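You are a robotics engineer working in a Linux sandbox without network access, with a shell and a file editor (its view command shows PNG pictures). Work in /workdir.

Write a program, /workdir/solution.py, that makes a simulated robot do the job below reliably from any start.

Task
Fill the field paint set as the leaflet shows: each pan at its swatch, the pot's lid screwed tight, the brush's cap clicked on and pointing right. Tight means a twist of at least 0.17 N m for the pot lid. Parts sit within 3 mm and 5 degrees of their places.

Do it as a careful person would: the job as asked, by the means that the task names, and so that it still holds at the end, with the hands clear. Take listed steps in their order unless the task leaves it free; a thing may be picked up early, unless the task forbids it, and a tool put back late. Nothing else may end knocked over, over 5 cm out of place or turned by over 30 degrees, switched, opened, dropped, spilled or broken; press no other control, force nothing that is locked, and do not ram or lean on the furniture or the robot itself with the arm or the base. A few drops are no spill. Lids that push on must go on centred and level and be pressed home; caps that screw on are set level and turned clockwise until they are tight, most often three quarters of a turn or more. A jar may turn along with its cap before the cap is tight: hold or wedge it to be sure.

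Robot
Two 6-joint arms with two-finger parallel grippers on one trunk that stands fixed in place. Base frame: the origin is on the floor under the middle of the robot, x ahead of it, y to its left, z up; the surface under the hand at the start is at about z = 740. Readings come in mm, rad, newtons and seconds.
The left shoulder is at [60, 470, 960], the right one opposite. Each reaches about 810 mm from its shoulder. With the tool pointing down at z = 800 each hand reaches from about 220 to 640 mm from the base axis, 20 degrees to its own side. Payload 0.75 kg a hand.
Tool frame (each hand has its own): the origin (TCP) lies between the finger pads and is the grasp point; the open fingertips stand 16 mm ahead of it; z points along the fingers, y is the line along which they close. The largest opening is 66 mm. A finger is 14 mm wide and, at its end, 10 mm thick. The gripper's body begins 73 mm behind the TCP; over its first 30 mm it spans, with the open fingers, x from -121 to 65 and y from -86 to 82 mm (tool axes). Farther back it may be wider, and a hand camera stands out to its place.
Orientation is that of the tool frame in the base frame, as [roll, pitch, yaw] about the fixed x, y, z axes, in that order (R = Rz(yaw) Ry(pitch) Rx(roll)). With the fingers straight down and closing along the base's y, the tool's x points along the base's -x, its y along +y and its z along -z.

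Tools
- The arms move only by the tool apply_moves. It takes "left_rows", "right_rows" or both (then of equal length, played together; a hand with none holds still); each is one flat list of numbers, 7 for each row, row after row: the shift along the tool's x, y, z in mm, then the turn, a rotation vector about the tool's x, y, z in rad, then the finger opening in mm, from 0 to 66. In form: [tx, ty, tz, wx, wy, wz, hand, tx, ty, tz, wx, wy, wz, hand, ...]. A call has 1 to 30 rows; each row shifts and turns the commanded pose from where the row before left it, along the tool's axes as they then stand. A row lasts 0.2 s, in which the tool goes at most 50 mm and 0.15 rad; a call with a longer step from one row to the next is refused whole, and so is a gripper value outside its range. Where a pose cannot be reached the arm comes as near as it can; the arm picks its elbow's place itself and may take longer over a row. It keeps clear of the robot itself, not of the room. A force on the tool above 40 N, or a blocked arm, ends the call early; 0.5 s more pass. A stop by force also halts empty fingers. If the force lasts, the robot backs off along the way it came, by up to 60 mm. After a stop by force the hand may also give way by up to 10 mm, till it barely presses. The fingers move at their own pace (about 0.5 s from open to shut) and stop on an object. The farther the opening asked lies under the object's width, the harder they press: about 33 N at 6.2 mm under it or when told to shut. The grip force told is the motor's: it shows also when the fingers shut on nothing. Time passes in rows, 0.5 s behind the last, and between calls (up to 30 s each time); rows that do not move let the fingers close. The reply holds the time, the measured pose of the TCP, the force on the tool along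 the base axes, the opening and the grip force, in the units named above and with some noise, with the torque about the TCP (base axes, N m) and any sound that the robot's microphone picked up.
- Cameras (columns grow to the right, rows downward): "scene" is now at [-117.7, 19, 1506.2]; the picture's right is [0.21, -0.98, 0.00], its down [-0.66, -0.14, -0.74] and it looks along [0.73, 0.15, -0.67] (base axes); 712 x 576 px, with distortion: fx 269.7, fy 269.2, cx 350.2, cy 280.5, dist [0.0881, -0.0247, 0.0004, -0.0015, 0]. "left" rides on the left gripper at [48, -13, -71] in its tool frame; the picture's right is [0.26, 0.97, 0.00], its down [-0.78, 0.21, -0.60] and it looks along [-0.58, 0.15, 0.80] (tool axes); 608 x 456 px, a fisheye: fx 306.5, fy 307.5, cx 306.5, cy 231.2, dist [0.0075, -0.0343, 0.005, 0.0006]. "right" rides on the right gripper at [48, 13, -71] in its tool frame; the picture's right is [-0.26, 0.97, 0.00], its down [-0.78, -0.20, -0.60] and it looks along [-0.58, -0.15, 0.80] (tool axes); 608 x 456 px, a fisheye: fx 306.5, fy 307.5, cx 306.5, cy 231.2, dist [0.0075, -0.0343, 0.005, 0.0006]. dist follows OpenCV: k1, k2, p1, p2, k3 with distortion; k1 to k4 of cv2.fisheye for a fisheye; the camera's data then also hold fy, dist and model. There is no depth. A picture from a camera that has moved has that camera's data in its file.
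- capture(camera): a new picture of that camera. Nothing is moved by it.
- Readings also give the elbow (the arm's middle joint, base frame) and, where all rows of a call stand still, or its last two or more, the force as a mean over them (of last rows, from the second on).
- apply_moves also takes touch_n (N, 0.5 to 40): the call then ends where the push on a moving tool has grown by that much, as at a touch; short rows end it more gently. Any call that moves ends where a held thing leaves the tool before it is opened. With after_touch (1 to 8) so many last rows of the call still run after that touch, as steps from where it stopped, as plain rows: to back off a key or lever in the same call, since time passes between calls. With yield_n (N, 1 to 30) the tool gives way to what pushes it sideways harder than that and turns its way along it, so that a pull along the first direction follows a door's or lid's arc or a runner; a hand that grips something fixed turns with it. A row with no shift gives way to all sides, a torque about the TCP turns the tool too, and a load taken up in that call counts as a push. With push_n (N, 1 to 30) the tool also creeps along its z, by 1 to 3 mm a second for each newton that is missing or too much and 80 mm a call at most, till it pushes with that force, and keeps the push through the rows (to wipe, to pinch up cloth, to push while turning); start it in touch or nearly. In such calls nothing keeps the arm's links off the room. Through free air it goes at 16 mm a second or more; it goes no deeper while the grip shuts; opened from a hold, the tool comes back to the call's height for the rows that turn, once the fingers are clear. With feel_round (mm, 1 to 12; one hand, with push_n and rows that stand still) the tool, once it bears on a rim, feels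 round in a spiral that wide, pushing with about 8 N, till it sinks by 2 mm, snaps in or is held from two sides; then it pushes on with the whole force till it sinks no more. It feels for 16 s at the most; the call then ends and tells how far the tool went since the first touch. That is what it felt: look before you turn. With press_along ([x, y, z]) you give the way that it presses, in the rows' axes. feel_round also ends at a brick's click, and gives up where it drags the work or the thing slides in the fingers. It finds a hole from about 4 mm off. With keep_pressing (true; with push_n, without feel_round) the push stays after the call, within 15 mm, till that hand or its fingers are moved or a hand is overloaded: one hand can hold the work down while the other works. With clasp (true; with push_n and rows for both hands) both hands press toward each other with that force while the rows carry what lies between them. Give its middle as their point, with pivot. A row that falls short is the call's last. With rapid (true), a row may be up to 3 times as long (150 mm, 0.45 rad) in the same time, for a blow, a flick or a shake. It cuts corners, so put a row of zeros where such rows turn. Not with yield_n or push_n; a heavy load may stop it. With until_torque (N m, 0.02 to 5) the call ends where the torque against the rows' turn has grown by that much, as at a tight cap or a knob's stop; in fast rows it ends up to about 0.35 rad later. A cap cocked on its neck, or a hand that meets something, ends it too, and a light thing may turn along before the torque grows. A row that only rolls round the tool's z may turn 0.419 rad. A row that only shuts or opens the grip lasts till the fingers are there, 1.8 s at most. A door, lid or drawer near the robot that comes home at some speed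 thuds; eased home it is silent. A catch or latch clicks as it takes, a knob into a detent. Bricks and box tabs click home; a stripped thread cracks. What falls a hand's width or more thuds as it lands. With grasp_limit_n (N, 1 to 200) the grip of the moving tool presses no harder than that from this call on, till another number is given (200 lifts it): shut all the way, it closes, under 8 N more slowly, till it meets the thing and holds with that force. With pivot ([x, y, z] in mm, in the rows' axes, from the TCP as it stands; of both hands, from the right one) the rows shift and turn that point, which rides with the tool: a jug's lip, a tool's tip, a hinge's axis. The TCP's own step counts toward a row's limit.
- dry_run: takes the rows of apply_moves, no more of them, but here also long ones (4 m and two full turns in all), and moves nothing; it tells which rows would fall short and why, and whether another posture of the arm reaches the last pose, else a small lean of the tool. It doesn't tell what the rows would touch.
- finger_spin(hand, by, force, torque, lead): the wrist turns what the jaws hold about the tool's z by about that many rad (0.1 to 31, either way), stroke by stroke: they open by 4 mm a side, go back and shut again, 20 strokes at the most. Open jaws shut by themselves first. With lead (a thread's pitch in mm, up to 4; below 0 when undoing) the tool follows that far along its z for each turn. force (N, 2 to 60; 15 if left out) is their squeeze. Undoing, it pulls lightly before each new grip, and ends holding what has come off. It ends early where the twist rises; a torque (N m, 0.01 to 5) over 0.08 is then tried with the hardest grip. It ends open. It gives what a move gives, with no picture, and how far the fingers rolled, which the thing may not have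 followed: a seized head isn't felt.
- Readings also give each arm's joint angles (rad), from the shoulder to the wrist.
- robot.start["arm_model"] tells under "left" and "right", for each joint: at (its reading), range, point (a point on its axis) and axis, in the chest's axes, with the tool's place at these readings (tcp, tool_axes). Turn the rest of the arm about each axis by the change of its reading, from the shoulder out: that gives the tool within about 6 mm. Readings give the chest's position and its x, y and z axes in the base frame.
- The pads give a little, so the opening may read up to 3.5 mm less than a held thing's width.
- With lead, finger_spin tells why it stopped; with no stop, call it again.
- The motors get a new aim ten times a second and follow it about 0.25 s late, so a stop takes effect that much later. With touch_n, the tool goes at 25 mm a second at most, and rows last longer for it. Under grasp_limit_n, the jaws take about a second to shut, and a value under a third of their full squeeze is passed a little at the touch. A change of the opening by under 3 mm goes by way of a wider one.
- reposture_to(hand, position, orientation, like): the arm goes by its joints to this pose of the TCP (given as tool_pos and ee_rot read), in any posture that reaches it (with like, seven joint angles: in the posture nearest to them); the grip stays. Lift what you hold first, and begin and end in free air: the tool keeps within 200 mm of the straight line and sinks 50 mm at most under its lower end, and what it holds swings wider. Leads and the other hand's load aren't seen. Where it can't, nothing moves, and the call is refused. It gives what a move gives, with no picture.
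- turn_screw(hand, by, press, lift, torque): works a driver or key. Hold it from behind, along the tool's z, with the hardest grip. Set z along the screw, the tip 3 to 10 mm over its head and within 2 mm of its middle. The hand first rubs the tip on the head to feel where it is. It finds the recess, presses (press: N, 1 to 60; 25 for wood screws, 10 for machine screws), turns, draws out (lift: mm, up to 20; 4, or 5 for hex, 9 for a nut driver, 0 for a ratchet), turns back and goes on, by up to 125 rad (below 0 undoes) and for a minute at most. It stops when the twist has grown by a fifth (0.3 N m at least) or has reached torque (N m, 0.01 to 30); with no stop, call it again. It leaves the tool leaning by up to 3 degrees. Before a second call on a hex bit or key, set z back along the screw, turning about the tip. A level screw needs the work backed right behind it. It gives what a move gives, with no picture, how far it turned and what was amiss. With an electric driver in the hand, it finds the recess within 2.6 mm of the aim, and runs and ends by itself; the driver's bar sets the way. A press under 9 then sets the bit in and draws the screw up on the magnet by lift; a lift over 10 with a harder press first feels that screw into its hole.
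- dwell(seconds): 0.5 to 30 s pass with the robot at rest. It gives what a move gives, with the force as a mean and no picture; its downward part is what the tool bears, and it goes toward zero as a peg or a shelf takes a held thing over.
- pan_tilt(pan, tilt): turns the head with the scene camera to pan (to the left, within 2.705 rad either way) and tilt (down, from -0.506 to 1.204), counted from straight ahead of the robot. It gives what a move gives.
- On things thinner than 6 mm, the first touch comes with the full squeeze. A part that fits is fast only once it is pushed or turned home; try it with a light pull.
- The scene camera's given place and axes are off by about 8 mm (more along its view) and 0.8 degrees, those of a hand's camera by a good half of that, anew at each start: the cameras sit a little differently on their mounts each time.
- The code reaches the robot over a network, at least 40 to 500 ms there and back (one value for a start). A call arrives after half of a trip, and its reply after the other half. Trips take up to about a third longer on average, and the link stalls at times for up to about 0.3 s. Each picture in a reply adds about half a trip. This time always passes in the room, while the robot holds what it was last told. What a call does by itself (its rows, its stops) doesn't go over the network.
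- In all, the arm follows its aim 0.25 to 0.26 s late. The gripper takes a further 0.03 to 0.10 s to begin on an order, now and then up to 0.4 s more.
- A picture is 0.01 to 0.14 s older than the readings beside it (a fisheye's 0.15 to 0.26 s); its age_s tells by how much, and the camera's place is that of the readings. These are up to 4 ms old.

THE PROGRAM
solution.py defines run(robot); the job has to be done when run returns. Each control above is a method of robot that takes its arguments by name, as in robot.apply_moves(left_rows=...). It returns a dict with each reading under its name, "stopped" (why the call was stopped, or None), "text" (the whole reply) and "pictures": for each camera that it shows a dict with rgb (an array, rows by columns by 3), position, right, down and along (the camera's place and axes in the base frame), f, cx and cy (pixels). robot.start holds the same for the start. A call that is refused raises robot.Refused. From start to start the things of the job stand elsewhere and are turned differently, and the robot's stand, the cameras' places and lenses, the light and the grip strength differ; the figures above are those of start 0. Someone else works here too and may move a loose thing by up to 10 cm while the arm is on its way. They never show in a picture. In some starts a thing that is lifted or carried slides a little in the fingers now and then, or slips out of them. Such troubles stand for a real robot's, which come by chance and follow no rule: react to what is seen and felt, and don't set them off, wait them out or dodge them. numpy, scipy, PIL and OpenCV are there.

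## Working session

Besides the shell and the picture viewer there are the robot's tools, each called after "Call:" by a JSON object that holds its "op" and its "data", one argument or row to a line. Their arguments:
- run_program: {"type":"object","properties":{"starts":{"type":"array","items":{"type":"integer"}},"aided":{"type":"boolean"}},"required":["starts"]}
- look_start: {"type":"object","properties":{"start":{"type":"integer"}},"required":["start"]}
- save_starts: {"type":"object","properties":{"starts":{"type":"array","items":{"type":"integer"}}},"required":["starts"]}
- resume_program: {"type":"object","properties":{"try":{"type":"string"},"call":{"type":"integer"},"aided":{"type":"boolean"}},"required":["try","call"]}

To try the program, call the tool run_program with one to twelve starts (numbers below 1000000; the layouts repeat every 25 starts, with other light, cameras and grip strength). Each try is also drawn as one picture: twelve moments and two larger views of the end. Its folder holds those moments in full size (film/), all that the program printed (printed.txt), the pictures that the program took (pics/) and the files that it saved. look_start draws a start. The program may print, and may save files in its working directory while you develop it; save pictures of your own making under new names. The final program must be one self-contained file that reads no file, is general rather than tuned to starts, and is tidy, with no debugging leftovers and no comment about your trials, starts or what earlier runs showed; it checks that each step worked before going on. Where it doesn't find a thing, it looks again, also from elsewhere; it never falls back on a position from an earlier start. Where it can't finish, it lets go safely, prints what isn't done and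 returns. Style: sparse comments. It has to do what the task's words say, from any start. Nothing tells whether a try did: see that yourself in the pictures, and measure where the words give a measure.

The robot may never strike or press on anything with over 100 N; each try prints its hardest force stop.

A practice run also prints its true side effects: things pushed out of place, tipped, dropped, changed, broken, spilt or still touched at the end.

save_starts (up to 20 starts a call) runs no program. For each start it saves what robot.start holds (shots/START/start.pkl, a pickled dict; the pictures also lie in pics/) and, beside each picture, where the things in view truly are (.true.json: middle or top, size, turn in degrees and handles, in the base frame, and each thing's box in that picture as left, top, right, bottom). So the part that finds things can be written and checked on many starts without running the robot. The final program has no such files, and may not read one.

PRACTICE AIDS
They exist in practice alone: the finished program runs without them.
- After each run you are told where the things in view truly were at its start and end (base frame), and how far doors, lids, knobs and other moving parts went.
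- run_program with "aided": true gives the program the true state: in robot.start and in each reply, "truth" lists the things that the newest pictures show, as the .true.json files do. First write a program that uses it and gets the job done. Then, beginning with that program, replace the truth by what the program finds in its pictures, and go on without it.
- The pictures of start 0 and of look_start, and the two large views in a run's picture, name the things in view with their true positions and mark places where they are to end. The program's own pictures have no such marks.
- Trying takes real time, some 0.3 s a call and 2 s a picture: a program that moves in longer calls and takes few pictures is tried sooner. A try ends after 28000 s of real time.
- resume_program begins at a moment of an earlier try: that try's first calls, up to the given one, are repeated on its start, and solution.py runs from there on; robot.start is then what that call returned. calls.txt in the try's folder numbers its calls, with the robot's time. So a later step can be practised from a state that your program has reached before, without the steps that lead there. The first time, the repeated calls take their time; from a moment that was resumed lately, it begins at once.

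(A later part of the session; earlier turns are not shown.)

```bash
cd /workdir/dev; cat src/c_arm.py
```

```text
# ---------------------------------------------------------------- arms

TIP = frame((2.7, 0, 16.5))
OPEN = 66.0
FINGER = [np.array([(-5, 0, 0), (5, 0, 0), (-5, 2, 0), (5, 2, 0),
                    (-19, 3, -40), (13.5, 3, -40), (-19, 18, -40), (13.5, 18, -40)], float),
          np.array([(-18, 3, -38), (13, 3, -38), (-18, 24, -38), (14, 24, -38), (18, 30, -46),
                    (-30, 6, -85), (22, 6, -85), (-30, 45, -85), (22, 45, -85)], float)]
SIGHT = np.array([-np.sin(18 * DEG), 0, np.cos(18 * DEG)])
JOINTS = [0, 1, 3, 4, 5, 6]


def fingers(width):
    """The fingers as convex solids in the hand's frame."""
    return [(part + (0, width / 2, 0)) * (1, side, 1) for side in (1, -1) for part in FINGER]


def finger_edges(width):
    y, edges = width / 2 + 0.14, []
    outline = np.array([(11.25, y + 14.07, -30), (4.92, y + 1.89, 0), (4.92, y, 0), (-4.92, y, 0), (-18.84, y + 3.72, -40)])
    for side in (1, -1):
        for i in (0, 2, 3):
            edges.append(line(*(outline[i:i + 2] * (1, side, 1)), BRIGHTER * side, step=2.0, trim=1.2))
    return np.vstack(edges)


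class Chain:
    """An arm's kinematics, for many postures at once."""

    def __init__(self, model, chest):
        self.rest = np.array(model['at'])[JOINTS]
        self.range = np.array(model['range'])[JOINTS]
        self.points = np.array(model['point'])[JOINTS] + chest
        self.axes = unit(np.array(model['axis'])[JOINTS])
        self.end = frame(np.array(model['tcp']) + chest, turn(rotvec(np.array(model['tool_axes']).T))) @ TIP
        self.shoulder = self.points[1]
        self.wrist = carry(inv(self.end), self.points[4])
        self.reach = norm(self.points[2] - self.points[1]) + norm(self.points[4] - self.points[2])

    def forward(self, q):
        q = np.atleast_2d(q)
        pose = np.tile(np.eye(4), (len(q), 1, 1))
        axes, points = [], []
        for i, (axis, point) in enumerate(zip(self.axes, self.points)):
            axes.append(pose[:, :3, :3] @ axis)
            points.append(pose[:, :3, :3] @ point + pose[:, :3, 3])
            cross, angle = np.cross(np.eye(3), axis), (q[:, i] - self.rest[i])[:, None, None]
            step = np.tile(np.eye(4), (len(q), 1, 1))
            step[:, :3, :3] += np.sin(angle) * cross + (1 - np.cos(angle)) * (cross @ cross)
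            step[:, :3, 3] = point - step[:, :3, :3] @ point
            pose = pose @ step
        pose = pose @ self.end
        axes, points = np.stack(axes, 1), np.stack(points, 1)
        jacobian = np.concatenate([np.cross(axes, pose[:, None, :3, 3] - points), axes], 2)
        return pose, jacobian.transpose(0, 2, 1)

    def pose(self, q):
        return self.forward(q)[0].reshape(np.shape(q)[:-1] + (4, 4))

    def solve(self, poses, seed):
        """Joint angles for the poses, and by how much each is missed."""
        goal = np.reshape(poses, (-1, 4, 4))
        q = np.broadcast_to(seed, (len(goal), 6)).copy()
        weight = np.array([1, 1, 1, 200, 200, 200.0])
        for _ in range(40):
            pose, jacobian = self.forward(q)
            miss = np.c_[goal[:, :3, 3] - pose[:, :3, 3], rotvec(goal[:, :3, :3] @ pose[:, :3, :3].transpose(0, 2, 1))] * weight
            if np.abs(miss).max() < 0.003:
                break
            slope = (jacobian * weight[:, None]).transpose(0, 2, 1)
            step = np.linalg.solve(slope @ slope.transpose(0, 2, 1) + 4 * np.eye(6), slope @ miss[..., None])[..., 0]
            q += step / np.maximum(1, np.abs(step).max(1, keepdims=True) / 0.3)
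        return q.reshape(np.shape(poses)[:-2] + (6,)), np.abs(miss).max(1)

    def stretch(self, poses):
        wrist = poses[..., :3, :3] @ self.wrist + poses[..., :3, 3]
        return norm(wrist - self.shoulder, axis=-1)


class Arm:
    """Moves a hand to true poses, allowing for the joints' offsets and friction."""

    def __init__(self, robot, side):
        self.robot, self.side = robot, side
        self.chain = Chain(robot.start['arm_model'][side], np.array(robot.start['chest position']).round())
        self.offset = np.zeros(6)
        self.way = np.zeros(6)
        self.opening, self.load = OPEN, None
        self.read(robot.start)
        self.outward = np.sign(self.chain.shoulder[1])
        self.home = frame((300, 420 * self.outward, 930), pointing(0))
        self.command, self.doubt = self.chain.pose(self.q + self.lag(self.q, self.way)), 1.0
        self.stated_mount = self.mount = inv(self.chain.pose(self.q)) @ self.stated(robot.start['pictures'][side])

    @staticmethod
    def stated(picture):
        axes = np.array([picture['right'], picture['down'], picture['along']]).T
        return frame(picture['position'], turn(rotvec(axes)))

    def read(self, reply):
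        def get(name):
            return np.array(reply[f'{self.side}_{name}'], float)
        tool = frame(get('tool_pos'), Rotation.from_euler('xyz', get('ee_rot')).as_matrix())
        self.q = self.chain.solve(tool @ TIP, get('joint angles')[JOINTS])[0]
        self.width = float(get('gripper_width'))
        self.force = np.array(reply.get(f'{self.side}_mean force', get('ft_force')), float)
        self.moment = get('moment')
        self.stopped, self.text = reply['stopped'], reply['text']
        self.reply = reply  #dev

    @property
    def pose(self):
        return self.chain.pose(self.q + self.offset)

    @property
    def holding(self):
        return self.width > self.opening + 2

    def lag(self, q, way):
        """How far each joint's command leads the joint while it moves the given way."""
        pose, jacobian = (value[0] for value in self.chain.forward(q))
        load = -(jacobian[2, 1] - 130 * np.cross(jacobian[3:, 1], pose[:3, 2])[2]) / 500
        sag = np.array([0, 2.4 - 29.1 * load, -4.5, 0, -1.3, 0])
        return (sag + np.array([2.2, 10 + 10.4 * load, 6, 2.5, 4, 3.3]) * way) * 1e-3

    def postures(self, poses):
        """True joint angles for the poses, with NaN where one is out of comfortable reach."""
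        poses = np.reshape(poses, (-1, 4, 4))
        q = np.full((len(poses), 6), np.nan)
        near = self.chain.stretch(poses) < self.chain.reach - 7
        if near.any():
            q[near], miss = self.chain.solve(poses[near], self.chain.rest)
            q[:, 5] = wrap(q[:, 5])
            read = q[near] - self.offset
            inside = (read > self.chain.range[:, 0] + 0.08) & (read < self.chain.range[:, 1] - 0.08)
            fine = (miss < 0.1) & inside.all(1) & (np.abs(read[:, 3]) < 1.7) & (read[:, 4] > 0.3) & (read[:, 2] > 0.12)
            q[np.flatnonzero(near)[~fine]] = np.nan
        return q

    def reaches(self, *poses):
        return not np.isnan(self.postures(np.array(poses))).any()

    def detour(self, poses):
        """A small cost for the way from here to each pose."""
        pose = self.pose
        way = norm(poses[:, :3, 3] - pose[:3, 3], axis=1) + 150 * norm(rotvec(inv(pose) @ poses), axis=1)
        return 2.5 * way / (way + 30) + way / 1000

    def path(self, q, goal, pace):
        """Joint angles from q to a pose: the wrist goes straight and the fingertips rise evenly."""
        end = self.postures(goal)[0]
        if np.isnan(end).any():
            raise Trouble(f'the {self.side} hand cannot reach {goal[:3, 3].round()}')
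        start = self.chain.pose(q)
        rows = max(norm(goal[:3, 3] - start[:3, 3]) / pace, norm(rotvec(inv(start) @ goal)) / 0.14, abs(end - q)[5] / 0.16)
        ramp = min(3, int(2 * rows))
        speeds = np.r_[np.linspace(0, 1, ramp // 2 + 2)[1:-1], np.ones(max(1, int(rows))), np.linspace(1, 0, ramp + 2)[1:-1] ** 1.5]
        share = (np.cumsum(speeds) / speeds.sum())[:, None]
        seeds = q + share * (end - q)
        poses = self.chain.pose(seeds)
        wrists = [carry(pose, self.chain.wrist) for pose in (start, goal)]
        poses[:, :3, 3] = wrists[0] + share * (wrists[1] - wrists[0]) - poses[:, :3, :3] @ self.chain.wrist
        poses[:, 2, 3] = start[2, 3] + share[:, 0] * (goal[2, 3] - start[2, 3])
        return self.chain.solve(poses, seeds)[0]

    def rows_to(self, command):
        step = inv(self.command @ inv(TIP)) @ command @ inv(TIP)
        count = int(max(norm(step[:3, 3]) / 49, norm(rotvec(step)) / 0.148)) + 1
        spin = rotvec(step) / count
        self.command = command
        return [[*(turn(-i * spin) @ step[:3, 3] / count), *spin, self.opening] for i in range(count)]

    def go(self, *steps, pace=36.0, last=None, rest=1, touching=False, **options):
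        """Goes through poses; a number among them is a new opening of the fingers."""
        rows, q = [], self.q + self.offset
        first, start = self.q, self.pose  #dev
        for i, step in enumerate(steps):
            if np.isscalar(step):
                self.opening = float(np.clip(step, 0, OPEN))
                rows.append([0.0] * 6 + [self.opening])
                continue
            for ahead in self.path(q, step, last if last and i == len(steps) - 1 else pace):
                self.way = np.clip(self.way + (ahead - q) / 1e-3, -1, 1)
                q = ahead
                rows += self.rows_to(self.chain.pose(q - self.offset + self.lag(q, self.way)))
        self.play(rows + [[0.0] * 6 + [self.opening]] * rest, **options)
        self.note('go', aim=q - self.offset, first=first, n=len(rows), options=options, touching=touching)  #dev
        if not (touching or self.stopped or np.isscalar(steps[-1])):
            self.learn_miss(self.chain.pose(q - self.offset))
        return self.stopped

    def learn_miss(self, aim):
        """Takes part of a free move's miss as an error in the believed command."""
        pose = self.chain.pose(self.q)
        self.command = frame(self.command[:3, 3] + self.doubt * (pose[:3, 3] - aim[:3, 3]),
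                             turn(self.doubt * rotvec(pose @ inv(aim))) @ self.command[:3, :3])
        self.doubt = max(0.35, self.doubt / 1.7)

    def play(self, rows, **options):
        for i in range(0, len(rows), 30):
            self.read(self.robot.apply_moves(**{f'{self.side}_rows': np.ravel(rows[i:i + 30]).tolist()}, **options))
            if self.stopped:
                self.command, self.way, self.doubt = self.chain.pose(self.q), np.zeros(6), 1.0
                break

    def facing(self, point, distance, rotation):
        return frame(point - rotation @ (self.mount[:3, 3] * (1, 0, 1) + distance * SIGHT), rotation)

    def viewpoint(self, point, distance, swing=0.0, lean=0.0, roll=0.0):
        """A pose in reach, as near to the one asked as may be, that has the point in clear view."""
        out = point - self.chain.shoulder
        heading = np.arctan2(out[1], out[0])
        for more, share in product(np.arange(0, 56, 4) * DEG, (1, 0.6, 0.3)):
            pose = self.facing(point, distance, pointing(heading + swing * share, lean + more, roll))
            if self.chain.stretch(pose) < self.chain.reach - 20 and self.reaches(pose):
                return pose
        raise Trouble(f'the {self.side} hand cannot look at {point.round()}')

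    def look(self):
        for _ in range(3):
            picture = self.robot.capture(camera=self.side)['pictures'][self.side]
            if norm((self.chain.pose(self.q) @ self.stated_mount)[:3, 3] - picture['position']) < 5:
                break
            self.read(self.robot.dwell(seconds=0.5))
        return self.view(picture, self.q, self.width)

    def view(self, picture, q, width):
        hand = self.chain.pose(q + self.offset)
        view = View(picture, hand @ self.mount)
        view.arm, view.picture, view.q, view.width, view.hand = self, picture, q, width, hand
        view.free = view.without([carry(hand, part) for part in fingers(width)], 3)
        return view

    def find_fingers(self, views):
        """Finds where the camera sits from the open fingers' outline, which all these views share."""
        view = View(views[0].picture, self.stated_mount)
        view.image = np.minimum(np.max([v.image for v in views], 0), 170)
        edges = finger_edges(views[0].width)
        moves = grid_of(x=np.arange(-12, 12.1, 1), y=np.arange(-12, 12.1, 1), z=np.arange(-14, 14.1, 2))
        start = frame(moves[sweep(view, edges, np.eye(4), moves, blur=2.5, cap=30).argmax(), :3])
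        fit = Fit(view, lambda eye: edges, np.eye(4), (5, 5, 7, 0.004, 0.004, 0.004), (9, 6, 4, 2, 2), start=start, faint=10)
        if fit.share < 0.6:
            raise Trouble(f'the {self.side} fingers were not made out')
        self.mount = inv(fit.pose) @ self.stated_mount
        return fit
```

```bash
cd /workdir/dev; cat src/d_base.py
```

```text
# ---------------------------------------------------------------- the paint set's base

# Hues of the swatches from left to right; the base's x runs to the right, its z starts at its top.
HUES = {'yellow': 55, 'orange': 31, 'red': 2, 'pink': 328, 'purple': 268,
        'blue': 225, 'teal': 177, 'green': 108, 'brown': 18}
SWATCHES = np.array([((i - 4) * 23.0, 68.2, 0) for i in range(9)])
GROOVE_Y, GROOVE_END, GROOVE_WIDTH = -71.0, -18.0, 13.3
BASE_SIZE = np.array([226.0, 170.0, 18.0])
HOLLOWS = {f'{name} pan': (x, 34.0, 19.8, 30.8) for name, x in zip(HUES, SWATCHES[:, 0])}
HOLLOWS.update({'mixing plate': (-58.0, -28.0, 86.2, 49.3), 'eraser': (17.0, -28.0, 25.2, 37.2), 'pot': (76.0, -28.0, 43.2, 43.2)})
DEPTH = 5.0
STRIP_EDGES = rectangle(0, 68.2, 0, 212, 24, DARKER, step=4)
OUTER_EDGES = rectangle(0, 0, 0, *BASE_SIZE[:2], BRIGHTER, step=5)
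HOLLOW_EDGES = np.vstack([ring(x, y, 0, w / 2, BRIGHTER, 36) if name == 'pot' else rectangle(x, y, 0, w, l, BRIGHTER, step=4)
                          for name, (x, y, w, l) in HOLLOWS.items()]
                         + [rectangle(47.5, GROOVE_Y, 0, 131, GROOVE_WIDTH, BRIGHTER, step=5)])
HOLLOW_EDGES = HOLLOW_EDGES[HOLLOW_EDGES[:, 0] < 112]


def on_base(base, pose):
    return (np.abs(carry(inv(base), pose[:3, 3])[:2]) < BASE_SIZE[:2] / 2).all()


def base_edges(eye):
    facing = (np.cross(OUTER_EDGES[:, 3:6], UP) * (eye - OUTER_EDGES[:, :3])).sum(1) > 0
    return np.vstack([STRIP_EDGES, HOLLOW_EDGES, OUTER_EDGES[~facing]])


def paint_masks(image):
    """For each paint, the pixels that may be of its colour."""
    hue, saturation, value = cv2.split(cv2.cvtColor(image / 255, cv2.COLOR_RGB2HSV))
    off = {name: np.abs(wrap(hue - centre, 360)) for name, centre in HUES.items()}
    bright = value / np.percentile(value, 75)
    masks = {name: (off[name] < 22) & (saturation > 0.3) & (bright > 0.25) for name in HUES}
    masks['yellow'] = (off['yellow'] < 11) & (saturation > 0.5) & (bright > 0.6)
    masks['orange'] = (off['orange'] < 14) & (saturation > 0.6) & (bright > 0.75)
    masks['red'] = (off['red'] < 10) & (saturation > 0.6) & (bright > 0.55)
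    masks['pink'] &= np.abs(wrap(hue - 322, 360)) < 24
    masks['brown'] = (off['brown'] < 13) & (saturation > 0.5) & (bright < 0.8) & (bright > 0.15)
    return masks


def blobs(mask, least):
    count, labels, stats, centres = cv2.connectedComponentsWithStats(mask.astype(np.uint8), connectivity=4)
    return ((centres[i], labels == i) for i in range(1, count) if stats[i, 4] >= least)


def swatch_rows(view):
    """Colours that stand in a row as the swatches do: the base's rough pose, their order and pixels."""
    marks = [(i, centre) for i, name in enumerate(list(HUES)[:8]) for centre, _ in blobs(view.paints[name] & (view.free > 0), 14)]
    if len(marks) < 3:
        return []
    order, pixels = np.array([mark[0] for mark in marks]), np.array([mark[1] for mark in marks])
    places = view.on_level(pixels, BASE_Z)[:, :2]
    rows, best = [], []
    for a, b in zip(*np.nonzero(order[None] > order[:, None] + 1)):
        step = (places[b] - places[a]) / (order[b] - order[a])
        if 18 < norm(step) < 29:
            miss = norm(places - places[a] - np.outer(order - order[a], step), axis=1)
            pose = flat(*(places[a] + (4 - order[a]) * step), BASE_Z, np.arctan2(step[1], step[0])) @ frame(-SWATCHES[4])
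            rows.append((np.maximum(0, 5 - miss).sum(), miss < 4, pose))
    for _, member, pose in sorted(rows, key=lambda row: -row[0]):
        if member.sum() >= 3 and all(apart(pose, other[0]) > 20 for other in best):
            best.append((pose, order[member], pixels[member]))
    return best[:2]


def hidden(view, pose, filling, margin):
    return view.without([carry(pose @ thing.seat, thing.solid) for thing in filling], margin)


def base_from_swatches(view, rough, order, pixels, filling):
    """Fits the swatches, then the edges ever farther from them."""
    def misses(x):
        moved = rough @ frame(x[:3], turn(x[3:]))
        return np.r_[(view.project(carry(moved, SWATCHES[order])) - pixels).ravel(), x[:3] / 20, x[3:] / 0.03]

    x = least_squares(misses, np.zeros(6), loss='soft_l1').x
    pose = prior = rough @ frame(x[:3], turn(x[3:]))
    spread = (10, 10, 10, 0.04, 0.04, 0.05)
    free = hidden(view, pose, filling, 4)
    pose = Fit(view, lambda eye: STRIP_EDGES, prior, spread, (8, 5), free).pose
    for radius in (45, 60, 80, 110, 150):
        def nearby(eye):
            edges = base_edges(eye)
            return edges[norm(edges[:, None, :3] - SWATCHES[order], axis=2).min(1) < radius]
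        pose = Fit(view, nearby, prior, spread, (5, 3), free, pose).pose
    return pose


def swatches_agree(view, pose, free):
    pixels = view.project(carry(pose, SWATCHES[:8]))
    seen = sample(free, pixels, cv2.INTER_NEAREST) > 0
    hue = cv2.cvtColor(sample(view.image, pixels)[None] / 255, cv2.COLOR_RGB2HSV)[0, :, 0]
    right = np.abs(wrap(hue - list(HUES.values())[:8], 360)) < 25
    return right[seen].sum() >= 0.6 * seen.sum()


def filled_edges(view, pose, filling):
    """The base's edges that the things in it leave in view, and the marks on those things."""
    parts = [(base_edges(carry(inv(pose), view.eye)), filling)]
    parts += [(thing.marks + np.r_[thing.seat[:3, 3], np.zeros(6)], [other for other in filling if other.size[2] > 20])
              for thing in filling if len(thing.marks)]
    return np.vstack([edges[sample(hidden(view, pose, things, 2), view.project(carry(pose, edges[:, :3])), cv2.INTER_NEAREST) > 0]
                      for edges, things in parts])


def fit_base(view, guess, filling, span):
    """The pose of the base, with these things in it, within span of a guess, or None."""
    edges = filled_edges(view, guess, filling)
    if len(edges) < 60:
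        return None
    steps = np.linspace(-span, span, 13)
    moves = grid_of(x=steps, y=steps, yaw=steps[::2] / 200)
    move = moves[sweep(view, edges, guess, moves).argmax()]
    start = guess @ frame(move[:3], turn(move[3:]))
    edges = filled_edges(view, start, filling)
    if len(edges) < 60:
        return None
    fit = Fit(view, lambda eye: edges, start, (10, 10, 1, 0.004, 0.004, 0.05), (4, 4, 3, 2, 2))
    view.last_base = fit  #dev
    if fit.support > 60 and fit.share > 0.6 and swatches_agree(view, fit.pose, hidden(view, fit.pose, filling, 2)):
        return fit
    return None


def find_base(view, guess=None, filling=()):
    fit = None if guess is None else fit_base(view, guess, filling, 6.0)
    if fit is None or fit.share < 0.75:
        fits = [fit_base(view, base_from_swatches(view, *row, filling), filling, 1.0) for row in swatch_rows(view)]
        fit = max(filter(None, fits + [fit]), key=lambda f: f.support, default=None)
    return fit


def calibrate(arms, sightings):
    """Sets joint offsets and camera turns so that the base is seen level, at its height and at rest."""
    owner = np.array([arms.index(arm) for arm, _, _ in sightings])
    joints, seen = (np.array([sighting[i] for sighting in sightings]) for i in (1, 2))
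    turned = [rotvec(arm.mount @ inv(arm.stated_mount)) for arm in arms]

    def misses(x):
        poses = np.empty_like(seen)
        for i, (arm, part) in enumerate(zip(arms, x.reshape(2, 9))):
            if (owner == i).any():
                mount = frame(rotation=turn(part[6:] - turned[i])) @ arm.mount
                poses[owner == i] = arm.chain.pose(joints[owner == i] + part[:6]) @ mount @ seen[owner == i]
        yaws = np.arctan2(poses[:, 1, 0], poses[:, 0, 0])
        prior = x.reshape(2, 9) / (0.015, 0.05, 0.05, 0.05, 0.05, 0.05, 0.007, 0.007, 0.007)
        return np.r_[poses[:, :2, 2].ravel() / 0.004, (poses[:, 2, 3] - BASE_Z) / 0.7,
                     np.diff(poses[:, :2, 3], axis=0).ravel(), wrap(np.diff(yaws)) / 0.005, prior.ravel()]

    x = np.ravel([np.r_[arm.offset, spin] for arm, spin in zip(arms, turned)])
    for loss in ('soft_l1', 'cauchy'):
        x = least_squares(misses, x, loss=loss, f_scale=2.0, x_scale=0.01, max_nfev=15).x
    say('residual', np.abs(misses(x)).max())  #dev
    for arm, part, spin in zip(arms, x.reshape(2, 9), turned):
        arm.offset, arm.mount = part[:6], frame(rotation=turn(part[6:] - spin)) @ arm.mount
```

```bash
cd /workdir/dev; cat src/e_things.py
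```

```text
# ---------------------------------------------------------------- the loose things

PIXEL = 1.5
SKEWS = (-26 * DEG, -13 * DEG, 13 * DEG, 26 * DEG)
WAYS = np.array([(-1.0, 1), (-1, -1), (1, 1), (1, -1)])


def level_picture(view, z):
    """The picture as a plan at height z: its logarithm, where it is free, and each pixel's place."""
    spans = [np.arange(max(low, at - 240), min(high, at + 240), PIXEL) for (low, high), at in zip(FIELD, view.eye)]
    places = np.stack(np.meshgrid(*spans, [z]), -1)[:, :, 0]
    if min(places.shape[:2]) < 80:
        return None
    pixels = view.project(places)
    free = view.covers(places) & (sample(view.free, pixels, cv2.INTER_NEAREST) > 0)
    return (np.log(sample(view.image, pixels) + 8), free, places) if free.sum() > 1000 else None


def ridges(plan):
    return np.minimum(cv2.morphologyEx(plan[..., 2], cv2.MORPH_TOPHAT, np.ones((5, 5))), 0.2)


def colours_at(view, pose, **spans):
    """Hue, saturation and value of the picture on a grid of a thing's points."""
    colours = sample(view.image, view.project(carry(pose, grid_of(**spans)[:, :3])))
    return cv2.cvtColor(colours[None] / 255, cv2.COLOR_RGB2HSV)[0].T


def oblongs(view, mask, size):
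    """Level poses for the mask's blobs that are about as large as the top of a box."""
    for _, blob in blobs(mask & (view.free > 0), 25):
        border = max(cv2.findContours(blob.astype(np.uint8), cv2.RETR_EXTERNAL, cv2.CHAIN_APPROX_NONE)[0], key=len)
        points = view.on_level(border[:, 0], MAT_Z + size[2])[:, :2].astype(np.float32)
        centre, sides, angle = cv2.minAreaRect(points)
        shares = np.sort(sides) / size[:2]
        if 0.6 < shares.min() and shares.max() < 1.27 and cv2.contourArea(points) > 0.65 * np.prod(sides):
            yield flat(*centre, MAT_Z + size[2] / 2, (angle + 90 * (sides[0] > sides[1])) * DEG)


class Thing:
    """A part of the set, with its looks, the ways to hold it and its place in the base.

    period is the turn about z that leaves it the same, or 0 if any does; bite is how far above
    its bottom the fingertips end; headings are those from which the jaws can take it.
    """
    period = likeness = np.pi
    faint, flat_top, bite, rise, let_go = 4.0, True, 7.0, 2.7, 6.0
    floors, tilts = (MAT_Z, TABLE_Z, BASE_Z - DEPTH, BASE_Z), [(0, 0)]
    headings, leans = np.arange(4) * np.pi / 2, np.array([-16, -8, 0, 8, 16, 24, 31, 38, 45]) * DEG
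    skews = marks = ()

    def __init__(self):
        self.pose = self.held = self.last_seen = None
        self.placed, self.seen_from, self.turned = False, np.inf, np.eye(4)
        if self.name in HOLLOWS:
            self.seat = flat(*HOLLOWS[self.name][:2], self.size[2] / 2 - DEPTH)
            self.room = np.array(HOLLOWS[self.name][2:])

    @property
    def solid(self):
        return corners(self.size)

    @cached_property
    def hull(self):
        """Points all over its bounding box."""
        spans = zip('xyz', self.solid.min(0), self.solid.max(0))
        return grid_of(**{axis: np.linspace(low, high, 2 + int((high - low) / 20)) for axis, low, high in spans})[:, :3]

    @property
    def box(self):
        low, high = self.solid.min(0), self.solid.max(0)
        return self.pose @ frame((low + high) / 2), high - low, not self.period

    @property
    def turns(self):
        return np.array([flat(0, 0, 0, yaw) for yaw in np.arange(0, 6.2, self.period or np.pi / 8)])

    def grips(self):
        """Hand poses in the thing's frame; those askew are for what lies far off."""
        angles = list(product(self.headings, self.leans))
        angles += [(heading + skew, lean) for heading, skew, lean in product(self.headings, self.skews, self.leans[-3:])]
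        return np.array([flat(0, 0, 0, heading) @ self.grip(lean) for heading, lean in angles])

    def grip(self, lean):
        return frame((3 * np.tan(lean), 0, self.bite - self.size[2] / 2 + 4 * abs(np.sin(lean))), pointing(0, lean))

    def widths(self, grips):
        return np.where(np.abs(grips[..., 0, 1]) > 0.7, *self.size[:2])

    def spans(self, grips):
        return self.widths(grips) + 25 * self.skew(grips)

    def skew(self, grips):
        return np.abs(grips[..., :2, 1]).min(-1) * bool(self.skews)

    def squared(self, held):
        """Its pose in the hand once the jaws have centred it and turned it to face them."""
        if not self.period:
            held = held @ flat(0, 0, 0, np.arctan2(-held[1, 0], held[1, 1]))
        jaw = held[1, :3]
        face = np.sign(jaw) * (np.abs(jaw) == np.abs(jaw).max())
        return frame(held[:3, 3] * (1, 0, 1), held[:3, :3] @ turn(np.cross(face, jaw)))

    def update(self, pose, view):
        """Takes a new pose, turned as much like the old one as the thing's shape allows."""
        if self.pose is not None:
            back = yaw_of(inv(pose) @ self.pose)
            pose = pose @ flat(0, 0, 0, back - wrap(back, self.likeness) if self.period else back)
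        self.pose, self.last_seen, self.seen_from = pose, pose[:3, 3], norm(view.eye - pose[:3, 3])

    def lose(self):
        self.pose, self.held, self.placed, self.seen_from = None, None, False, np.inf

    def corner(self, way):
        return np.r_[(way if self.period else unit(way)) * self.size[:2] / 2, -self.size[2] / 2]

    def tipped(self, way, inset, depth):
        """Its pose in the base, tipped so that a bottom corner leads into the hollow, inset from the walls."""
        lead = self.corner(way)[:2] * 2 / self.size[:2]
        slope = lead * self.rise / self.size[:2]
        rotation = turn((-slope[1], slope[0], 0))
        place = np.r_[self.seat[:2, 3] + lead * (self.room / 2 - inset), -depth]
        return frame(place - rotation @ self.corner(way), rotation)

    def ways(self, scene):
        return WAYS

    def arrival(self, way):
        return self.tipped(way, 0.5, 3.5)

    def fit_in_hand(self, view, held):
        """Its fit at a pose in the hand, or nearby if it has plainly slid between the pads."""
        best = still = self.fit(view, view.hand @ held, (0.15, 0.15, 0.15, 0.004, 0.004, 0.004), (9, 6, 4, 3, 2, 2))
        jaw = np.abs(held[1, :3])
        for slide in ((0, 0, 0), (4, 0, 0), (-4, 0, 0), (0, 0, 4), (0, 0, -4), (4, 0, 6), (-4, 0, 6)):
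            if best.share > 0.82:
                break
            fit = self.fit(view, view.hand @ shifted(held, slide), np.r_[2 - 1.5 * jaw, 0.02 + 0.06 * jaw], (10, 7, 4, 3, 2, 2))
            best = max(best, fit, key=lambda f: f.quality + 0.12 * (f is still))
        return best

    def meets(self, scene):
        """The things that the hand may come close to as this one goes in."""
        return [self]

    def awkwardness(self, grips):
        return (np.maximum(0, slant(grips) - 0.35) / 0.12) ** 2 + (self.skew(grips) / 0.07) ** 2

    def fit(self, view, guess, spread, reaches):
        paint_in_hand = isinstance(self, Pan) and self.held is not None
        return Fit(view, self.edges, guess, spread, reaches, view.lit if paint_in_hand else None, faint=self.faint)

    def looks_right(self, view, pose):
        return True

    def guesses(self, view, base):
        """Where a plan of the picture is most like the thing's pattern."""
        level = level_picture(view, MAT_Z + self.size[2] - 2)
        if level is None:
            return
        plan, free, places = level
        feature = self.feature(plan).astype(np.float32)
        weight = cv2.blur(free.astype(np.float32), (41, 41)) + 1e-6
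        feature = cv2.GaussianBlur(np.where(free, feature, cv2.blur(feature * free, (41, 41)) / weight), (0, 0), 1)
        half = int(norm(self.size[:2]) / 2 / PIXEL) + 7
        x, y = np.meshgrid(*[np.arange(-half, half + 1) * PIXEL] * 2)
        yaws = np.arange(0, np.pi if self.period else 0.01, 5 / self.size.max())
        patterns = [self.pattern(x * np.cos(yaw) + y * np.sin(yaw), y * np.cos(yaw) - x * np.sin(yaw)) for yaw in yaws]
        scores = np.array([cv2.filter2D(feature, -1, pattern.astype(np.float32)) for pattern in patterns])
        best = scores.max(0) * free
        least = 0.5 * best.max()
        for _ in range(4):
            row, column = np.unravel_index(best.argmax(), best.shape)
            guess = flat(*places[row, column, :2], MAT_Z + self.size[2] / 2, yaws[scores[:, row, column].argmax()])
            if best[row, column] > least and self.looks_right(view, guess):
                yield from [guess, guess @ flat(0, 0, 0, np.pi)][:1 + (self.period > np.pi)]
            cv2.circle(best, (int(column), int(row)), 12, 0, -1)

    def settle(self, view, guess, base):
        """The best fit near a guess: level on the surface under it, or else aslant."""
        top = np.array([0, 0, self.size[2] / 2 * self.flat_top])
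        pixel = view.project(carry(guess, top))

        def resting(floor, tilt=(0, 0)):
            rotation = turn(UP * yaw_of(guess)) @ turn((*tilt, 0))
            return frame(view.on_level(pixel, floor + self.size[2] / 2 + top[2]) - rotation @ top, rotation)

        floors = [floor for floor in self.floors if (floor > MAT_Z + 10) == on_base(base, resting(floor))] or self.floors[:1]
        fits = [self.fit(view, resting(floor), (5, 5, 1.2, 0.008, 0.008, 0.15), (7, 5, 3, 2, 2)) for floor in floors]
        vague = (norm(view.eye - guess[:3, 3]) / 450) ** 2
        level = max(fits, key=lambda fit: fit.quality + vague * (fit is fits[0]))
        if not 0.25 < level.quality < 0.85:
            return level
        fits = [self.fit(view, resting(np.mean(floors[:2]) + 2, tilt), (5, 5, 4, 0.1, 0.1, 0.15), (8, 5, 4, 3, 2, 2))
                for tilt in self.tilts]
        return max([level] + fits, key=lambda fit: fit.quality + max(0.12, vague) * (fit is level))

    def accepts(self, view, fit):
        place = fit.pose[:3, 3]
        return (fit.share > 0.72 and fit.share * fit.seen > 0.62 and TABLE_Z - 5 < place[2] < BASE_Z + 50
                and view.covers(place) and self.looks_right(view, fit.pose))

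    def find(self, view, base):
        """The fit of the thing wherever this picture shows it, or None."""
        fits = [self.settle(view, guess, base) for guess in self.guesses(view, base)]
        return max((fit for fit in fits if self.accepts(view, fit)), key=lambda fit: fit.quality * fit.seen, default=None)


def contrast(inside, around):
    """A pattern that sums to the difference between two regions."""
    around = around & ~inside
    return inside / inside.sum() - around / around.sum()


class Pan(Thing):
    size = np.array([19.0, 30.0, 13.0])
    faint, skews = 12.0, SKEWS

    def __init__(self, colour):
        self.name, self.colour = f'{colour} pan', colour
        lack = 1.1 - cv2.cvtColor(np.float32([[(HUES[colour], 0.85, 0.85)]]), cv2.COLOR_HSV2RGB)[0, 0]
        self.marks = rectangle(0, 0, 6.5, 17.05, 28.05, lack / lack.sum(), step=1.5)
        super().__init__()

    def ways(self, scene):
        """Toward a filled neighbour, so that the raised side hangs over an empty slot."""
        after = scene.pans[scene.pans.index(self) + 1:][:1]
        return WAYS[2:] if after and after[0].placed else WAYS[:2]

    def awkwardness(self, grips):
        return super().awkwardness(grips) + 4 * (self.widths(grips) < 25)

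    def edges(self, eye):
        return self.marks

    def guesses(self, view, base):
        for guess in oblongs(view, view.paints[self.colour], self.size):
            below = view.on_level(view.project(carry(guess, (0, 0, 6.5))), BASE_Z)
            if norm(carry(base, SWATCHES) - below, axis=1).min() > 7:
                yield guess


class Eraser(Thing):
    name, size, skews = 'eraser', np.array([24.0, 35.8, 14.0]), SKEWS
    tilts = [(0.42, 0), (-0.42, 0), (0, 0.42), (0, -0.42)]

    def edges(self, eye):
        top = rectangle(0, 0, 6.1, *(self.size[:2] - 0.2), DARKER, step=2, trim=2.5)
        near = (np.cross(top[:, 3:6], UP) * unit(eye - top[:, :3])).sum(1) > 0.08
        return np.vstack([outline(corners(self.size - 4), eye, 2), top[near]])

    def guesses(self, view, base):
        """Grey patches that are smooth within an edge."""
        smooth = np.log(cv2.GaussianBlur(view.image, (0, 0), 1.0) + 8)
        slope = norm([cv2.Sobel(smooth, -1, *order, scale=1 / 8) for order in ((1, 0), (0, 1))], axis=(0, 3))
        grey, found = np.ptp(smooth, axis=-1) < 0.4, []
        for limit in (0.012, 0.018, 0.027, 0.04, 0.06):
            for guess in oblongs(view, grey & (slope < limit), self.size):
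                if view.covers(guess[:3, 3]) and all(apart(guess, other) > 3 for other in found):
                    found.append(guess)
        return found

    def looks_right(self, view, pose):
        _, saturation, value = colours_at(view, pose, x=(-6, 0, 6), y=(-11, -4, 4, 11), z=[7])
        colours = [np.log(sample(view.image, view.project(carry(pose, ring(0, 0, 7, radius)[:, :3]))) + 8) for radius in (7, 30)]
        blueness = [np.median(colour[:, 2] - colour[:, 1]) for colour in colours]
        return np.median(saturation) < 0.33 and value.std() < 0.07 * value.mean() and blueness[0] > blueness[1] + 0.025


class Plate(Thing):
    name, size = 'mixing plate', np.array([85.0, 48.0, 14.0])
    tilts = [(0.15, 0), (-0.15, 0), (0, 0.15), (0, -0.15)]
    headings, skews, rise = (0, np.pi), SKEWS[1:3], 4.0
    marks = np.vstack([rectangle(0, 0, 7, 79.1, 42.3, BRIGHTER, trim=5)]
                      + [line((x + 1.4 * side, -21 * side, 3.9), (x + 1.4 * side, 21 * side, 3.9), DARKER, trim=3)
                         for x in (-14, 14) for side in (1, -1)])
    shell = (corners((76.5, 39.5, 0))[::2, None] + drum((5.7, 3), (-5.7, 2.1))[::3]).reshape(-1, 3)
    feature = staticmethod(ridges)

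    def edges(self, eye):
        return np.vstack([self.marks, outline(self.shell, eye, 1.3, step=3)])

    @staticmethod
    def pattern(x, y):
        whole = (abs(x) < 44) & (abs(y) < 25.5)
        return contrast(whole & ((abs(x) > 38) | (abs(y) > 19.5) | (abs(abs(x) - 14) < 3)), whole)


class Pot(Thing):
    name, size, period = 'pot', np.array([42.0, 42.0, 40.0]), 0
    bite, rise, headings = 22.0, 4.5, np.arange(16) * np.pi / 8
    mouth = ring(0, 0, 20, 16.45, BRIGHTER)
    solid = drum((-20, 21), (8, 21), (20, 18.4))
    shell = drum((-18.6, 19.6), (7.6, 19.6), (18.6, 16.95))
    feature = staticmethod(ridges)

    def edges(self, eye):
        return np.vstack([self.mouth, outline(self.shell, eye, 1.4, step=2.5)])

    @staticmethod
    def pattern(x, y):
        return contrast(abs(np.hypot(x, y) - 17.5) < 2.5, np.hypot(x, y) < 24)


class Lid(Thing):
    name, size, period, faint = 'lid', np.array([44.5, 44.5, 12.0]), 0, 8.0
    bite, headings = 3.0, Pot.headings
    seat = flat(*HOLLOWS['pot'][:2], 31)
    solid = drum((-6, 22.25), (3.5, 22.25), (6, 19.75))

    def grip(self, lean):
        return super().grip(lean) @ frame(TIP[:3, 3] * (1, 0, 0))

    def ways(self, scene):
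        return WAYS[:1]

    def arrival(self, way):
        return self.seat

    def meets(self, scene):
        return [self, scene.pot]

    def awkwardness(self, grips):
        return (slant(grips) / 0.04) ** 2

    def edges(self, eye):
        return outline(self.solid, eye, 0, BRIGHTER)

    @staticmethod
    def feature(plan):
        return -plan.max(-1)

    @staticmethod
    def pattern(x, y):
        return contrast(np.hypot(x, y) < 21, np.hypot(x, y) < 31)

    def looks_right(self, view, pose):
        _, saturation, value = colours_at(view, pose, x=(-11, 0, 11), y=(-11, 0, 11), z=[6])
        return np.median(saturation) < 0.4 and value.max() < 0.55 * view.brightness and value.std() < 0.03


class Rod(Thing):
    period, flat_top = 2 * np.pi, False
    floors = (MAT_Z + 8.3, MAT_Z, TABLE_Z, BASE_Z - 6, BASE_Z)
    let_go = 4.0
    turns = np.array([frame(rotation=turn((roll * DEG, 0, 0))) for roll in (0, -8, 8, -16, 16)])

    def grips(self):
        return np.array([frame((x, 0, 3.5 * abs(np.sin(lean)) - 3), pointing(heading, lean))
                         for x, heading, lean in product(self.holds, (0, np.pi), self.leans)])

    def ways(self, scene):
        return WAYS[:1]


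class Brush(Rod):
    """Its pose is that of the handle's middle, with x toward the bristles."""
    name, size, likeness = 'brush', np.array([70.3, 11.4, 11.4]), 2 * np.pi
    seat, holds = flat(GROOVE_END + 35.2, GROOVE_Y, -0.35), (-10, 0, 10)
    handle = drum((-35.1, 3.9), (-33.4, 5.62), (34.5, 5.62), (35.1, 5), axis=0)
    head = drum((36, 4), (48, 4), (62, 2.75), (68, 2.75), (81, 0.8), axis=0)
    solid = np.vstack([handle, head])

    def arrival(self, way):
        return shifted(self.seat, (3, 0, 7))

    def edges(self, eye):
        head = outline(self.head, eye)
        return np.vstack([outline(self.handle, eye, 0, (0.6, 0.3, -0.3)), head[(head[:, 0] > 42) & (head[:, 0] < 78)]])

    @staticmethod
    def feature(plan):
        return np.clip(plan[..., 2] - plan[..., 0], 0.15, 0.5)

    @staticmethod
    def pattern(x, y):
        return contrast((abs(x) < 35) & (abs(y) < 5.5), (abs(x) < 41) & (abs(y) < 12))

    def looks_right(self, view, pose):
        hue, saturation, _ = colours_at(view, pose, x=range(-30, 31, 5))
        return np.mean((abs(hue - 220) < 35) & (saturation > 0.15)) > 0.8


class Cap(Rod):
    """Its x runs from the mouth to the shut end."""
    name, size = 'cap', np.array([54.4, 11.4, 11.4])
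    seat, holds = shifted(Brush.seat, (62.2, 0, 0)), (0, 20)
    solid = drum((-27.2, 5.6), (25, 5.6), (26.5, 4.9), (27.2, 3.4), axis=0)

    def arrival(self, way):
        return shifted(self.seat, (24, 0, 0))

    def meets(self, scene):
        return [self, scene.brush]

    def shows_mouth(self, view, end):
        """Whether the end at +1 or -1 along x is darker than the tube, as its opening is."""
        face = colours_at(view, self.pose, x=[27.2 * end], y=np.linspace(-2.5, 2.5, 5), z=np.linspace(-1.5, 2.5, 5))[2]
        tube = colours_at(view, self.pose, x=range(-20, 21, 5), y=(-4, -2, 0, 2, 4), z=[4])[2]
        say('mouth', np.median(face) / np.median(tube))  #dev
        return np.median(face) < 0.72 * np.median(tube)

    def awkwardness(self, grips):
        """The camera is to look past the mouth, toward the brush."""
        return super().awkwardness(grips) + 50 * (grips[..., 0, 0] < 0)

    def edges(self, eye):
        return outline(self.solid, eye, 0, (-0.3, 0, 0.7), step=1.5)

    @staticmethod
    def feature(plan):
        return np.clip(plan[..., 1] - plan[..., 2], 0.5, 1.0)

    @staticmethod
    def pattern(x, y):
        return contrast((abs(x) < 26) & (abs(y) < 5.5), (abs(x) < 33) & (abs(y) < 12))

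    def looks_right(self, view, pose):
        hue, saturation, _ = colours_at(view, pose, x=range(-21, 22, 3))
        return np.mean((abs(hue - 45) < 15) & (saturation > 0.45)) > 0.8
```

```bash
cd /workdir/dev; cat src/f_scene.py
```

```text
# ---------------------------------------------------------------- what stands where, and what is in reach

PLAY = 9.0
HOVER = 40.0
HOPELESS = 90.0
FINGER_POINTS = np.array([(-5 - 0.35 * back + across * (10 + 0.56 * back), side * (0.08 * back + out * (2 + 0.34 * back)), -back)
                          for back, side, across, out in product((0, 4, 9, 15, 22, 30, 40, 52, 66), (1, -1), (0, 0.5, 1), (0, 1))])
FINGER_SIDES = np.array([(0, side / 2, 0) for _, side, _ in product(range(9), (1, -1), range(6))])
BODY_POINTS = np.vstack([grid_of(x=(-30, 22), y=np.linspace(-86, 86, 7), z=(-86, -120)),
                         grid_of(x=(42, 65), y=(-26, 0, 26), z=(-85, -105)),
                         grid_of(x=(-126, -95, -65), y=(-28, 28), z=(-109, -155))])[:, :3]


def hand_points(hands, openings):
    """Points all over the hand, for each of its poses and openings."""
    jaws = FINGER_POINTS + FINGER_SIDES * np.broadcast_to(openings, len(hands))[:, None, None]
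    points = np.concatenate([jaws, np.broadcast_to(BODY_POINTS, (len(hands), *BODY_POINTS.shape))], 1)
    return points @ hands[:, :3, :3].transpose(0, 2, 1) + hands[:, None, :3, 3]


def gaps(points, box):
    """How far points lie outside a box or an upright cylinder."""
    pose, size, is_round = box
    local = np.abs(carry(inv(pose), points))
    out = local - size / 2
    if is_round:
        out = np.stack([norm(local[..., :2], axis=-1) - size[0] / 2, out[..., 2]], -1)
    return norm(np.maximum(out, 0), axis=-1) + np.minimum(out.max(-1), 0)


class Scene:
    """What is known of the table, and the choice of grips and places that follows from it."""

    def __init__(self, arms):
        self.arms = arms
        self.pans = [Pan(colour) for colour in HUES]
        self.eraser, self.plate, self.pot, self.lid, self.brush, self.cap = Eraser(), Plate(), Pot(), Lid(), Brush(), Cap()
        self.things = self.pans + [self.eraser, self.plate, self.pot, self.lid, self.brush, self.cap]
        self.base = self.mat = None
        self.fixtures = []

    def standing(self, *ignored):
        return [thing for thing in self.things if thing.pose is not None and thing.held is None and thing not in ignored]

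    def boxes(self, *ignored):
        base = [] if self.base is None else [(raised(self.base, -9), BASE_SIZE, False)]
        return base + self.fixtures + [thing.box for thing in self.standing(*ignored)]

    def covered(self, thing, pose):
        """Whether a pose for the eraser lies in the plate, whose wells look like it."""
        return thing is self.eraser and self.plate in self.standing() and gaps(pose[:3, 3], self.plate.box) < 4

    def move_base(self, pose):
        for thing in self.standing():
            if thing.placed:
                thing.pose = pose @ inv(self.base) @ thing.pose
        self.base = pose

    def note_furniture(self):
        """The mat lies at least under what stands level on it, the rods' rests under them, the leaflet behind it all."""
        level = [thing for thing in self.standing(self.plate, self.eraser) if thing.box[0][2, 3] - thing.size[2] / 2 > MAT_Z - 4]
        points = np.vstack([carry(self.base, corners(BASE_SIZE))] + [carry(thing.pose, thing.solid) for thing in level])
        self.mat = cv2.convexHull(points[:, :2].astype(np.float32))
        foot = max([points[:, 0].max()] + [carry(thing.pose, thing.solid)[:, 0].max() - 15 for thing in self.standing()]) + 35
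        leaflet = frame((foot, self.base[1, 3], TABLE_Z), turn((0, 12 * DEG, 0))) @ frame((50, 0, 160))
        self.fixtures.append((leaflet, np.array([100, 560, 320]), False))
        for rod, places in ((self.brush, (-26, 26)), (self.cap, (-21, 21))):
            if rod.pose is not None:
                self.fixtures += [(rod.pose @ frame((x, 0, -7)), np.array([6, 23, 14]), False) for x in places]

    def clearances(self, points, ignored=(), floor=MAT_Z):
        """For each set of points, its distance from each obstacle."""
        return np.stack([points[..., 2].min(-1) - floor] + [gaps(points, box).min(-1) for box in self.boxes(*ignored)], -1)

    def effort(self, arm, hands, openings, ignored=(), floor=MAT_Z):
        """A cost for each of these poses: it grows as the arm nears its limits or the hand nears things."""
        cost = np.full(len(hands), np.inf)
        stretch = np.maximum(arm.chain.stretch(hands), arm.chain.stretch(frame(UP * HOVER) @ hands))
        near = np.flatnonzero(stretch < arm.chain.reach - 10)
        if len(near):
            q = arm.postures(hands[near])
            points = hand_points(hands[near], np.broadcast_to(openings, len(hands))[near])
            clear = self.clearances(points, ignored, floor)
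            cost[near] = ((np.maximum(0, stretch[near] - arm.chain.reach + 45) / 15) ** 2 + (q[:, 5] / 2.2) ** 4
                          + (np.maximum(0, 0.7 - q[:, 4]) / 0.2) ** 2 + (slant(hands[near]) / 0.4) ** 2
                          + (10 * np.exp(-clear / 1.8) + 30 * np.maximum(0, -clear)).sum(-1))
        return np.nan_to_num(cost, nan=np.inf, posinf=np.inf)

    def taking(self, arm, thing, pose, grips):
        floor = min(MAT_Z, carry(pose, thing.solid)[:, 2].min()) - 2
        return self.effort(arm, pose @ grips, thing.spans(grips) + PLAY, [thing], floor) + (thing.skew(grips) / 0.12) ** 2

    def seating(self, arm, thing, grips):
        """For each grip, the least cost of putting the thing in its place, and that place's turn and way."""
        choices = list(product(thing.turns, thing.ways(self)))
        hands = np.array([self.base @ thing.arrival(way) @ spin @ grips for spin, way in choices])
        openings = np.tile(thing.widths(grips) + thing.let_go, len(choices))
        costs = self.effort(arm, hands.reshape(-1, 4, 4), openings, thing.meets(self))
        costs = costs.reshape(len(choices), -1) + thing.awkwardness(grips)
        return costs.min(0), [choices[i] for i in costs.argmin(0)]

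    def spare_places(self, thing):
        """Free spots on the mat."""
        low, high = self.mat.min((0, 1)), self.mat.max((0, 1))
        spots = grid_of(x=np.arange(low[0], high[0], 24), y=np.arange(low[1], high[1], 24), z=[MAT_Z + thing.size[2] / 2])[:, :3]
        radius = norm(thing.solid[:, :2], axis=1).max()
        inside = np.array([cv2.pointPolygonTest(self.mat, spot[:2], True) for spot in spots]) > min(radius, 20) - 5
        free = self.clearances(spots[:, None], [thing], 0).min(-1) > radius + 7
        return spots[inside & free]

    def stopover(self, thing, first, grips, costs, second):
        """The best place for one arm to set a thing down and another to take it from: cost, first grip and place."""
        others = thing.grips()
        seat = self.seating(second, thing, others)[0]
        others, seat = others[np.argsort(seat)[:14]], np.sort(seat)[:14]
        spots = self.spare_places(thing)
        far = sum(np.maximum(0, norm((spots - arm.chain.shoulder)[:, :2], axis=1) - 500) ** 2 for arm in (first, second))
        best = np.inf, None, None
        for spot in spots[np.argsort(far + norm(spots - self.base[:3, 3], axis=1))[:5]]:
            for yaw in np.arange(0, thing.period or 0.1, np.pi / 8):
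                rest = flat(*spot, yaw)
                onward = (self.taking(second, thing, rest, others) + seat).min()
                if onward + costs.min() < best[0]:
                    there = self.taking(first, thing, rest, np.vstack(thing.turns[:, None] @ grips)).reshape(-1, len(grips))
                    cost = there.min(0) + costs
                    if cost.min() + onward < best[0]:
                        best = cost.min() + onward, grips[cost.argmin()], rest @ thing.turns[there[:, cost.argmin()].argmin()]
        return best

    def plan(self, thing):
        """The arm and grip to take a thing with, and where to set it down first if one move will not do."""
        grips = thing.grips()
        take = {arm: self.taking(arm, thing, thing.pose, grips) + arm.detour(raised(thing.pose, HOVER) @ grips) for arm in self.arms}
        seat = {arm: self.seating(arm, thing, grips)[0] for arm in self.arms}
        best = min(((costs.min(), arm, grips[costs.argmin()], None) for arm in self.arms for costs in [take[arm] + seat[arm]]),
                   key=lambda option: option[0])
        for first, second in product(self.arms, repeat=2):
            bother = 7 + 2 * (first is not second)
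            if take[first].min() + seat[second].min() + bother < min(best[0], HOPELESS):
                few = np.argsort(take[first])[:14]
                cost, grip, rest = self.stopover(thing, first, grips[few], take[first][few], second)
                if cost + bother < best[0]:
                    best = cost + bother, first, grip, rest
        if best[0] > HOPELESS:
            raise Trouble(f'no way was found to bring the {thing.name} to its place')
        return best
```

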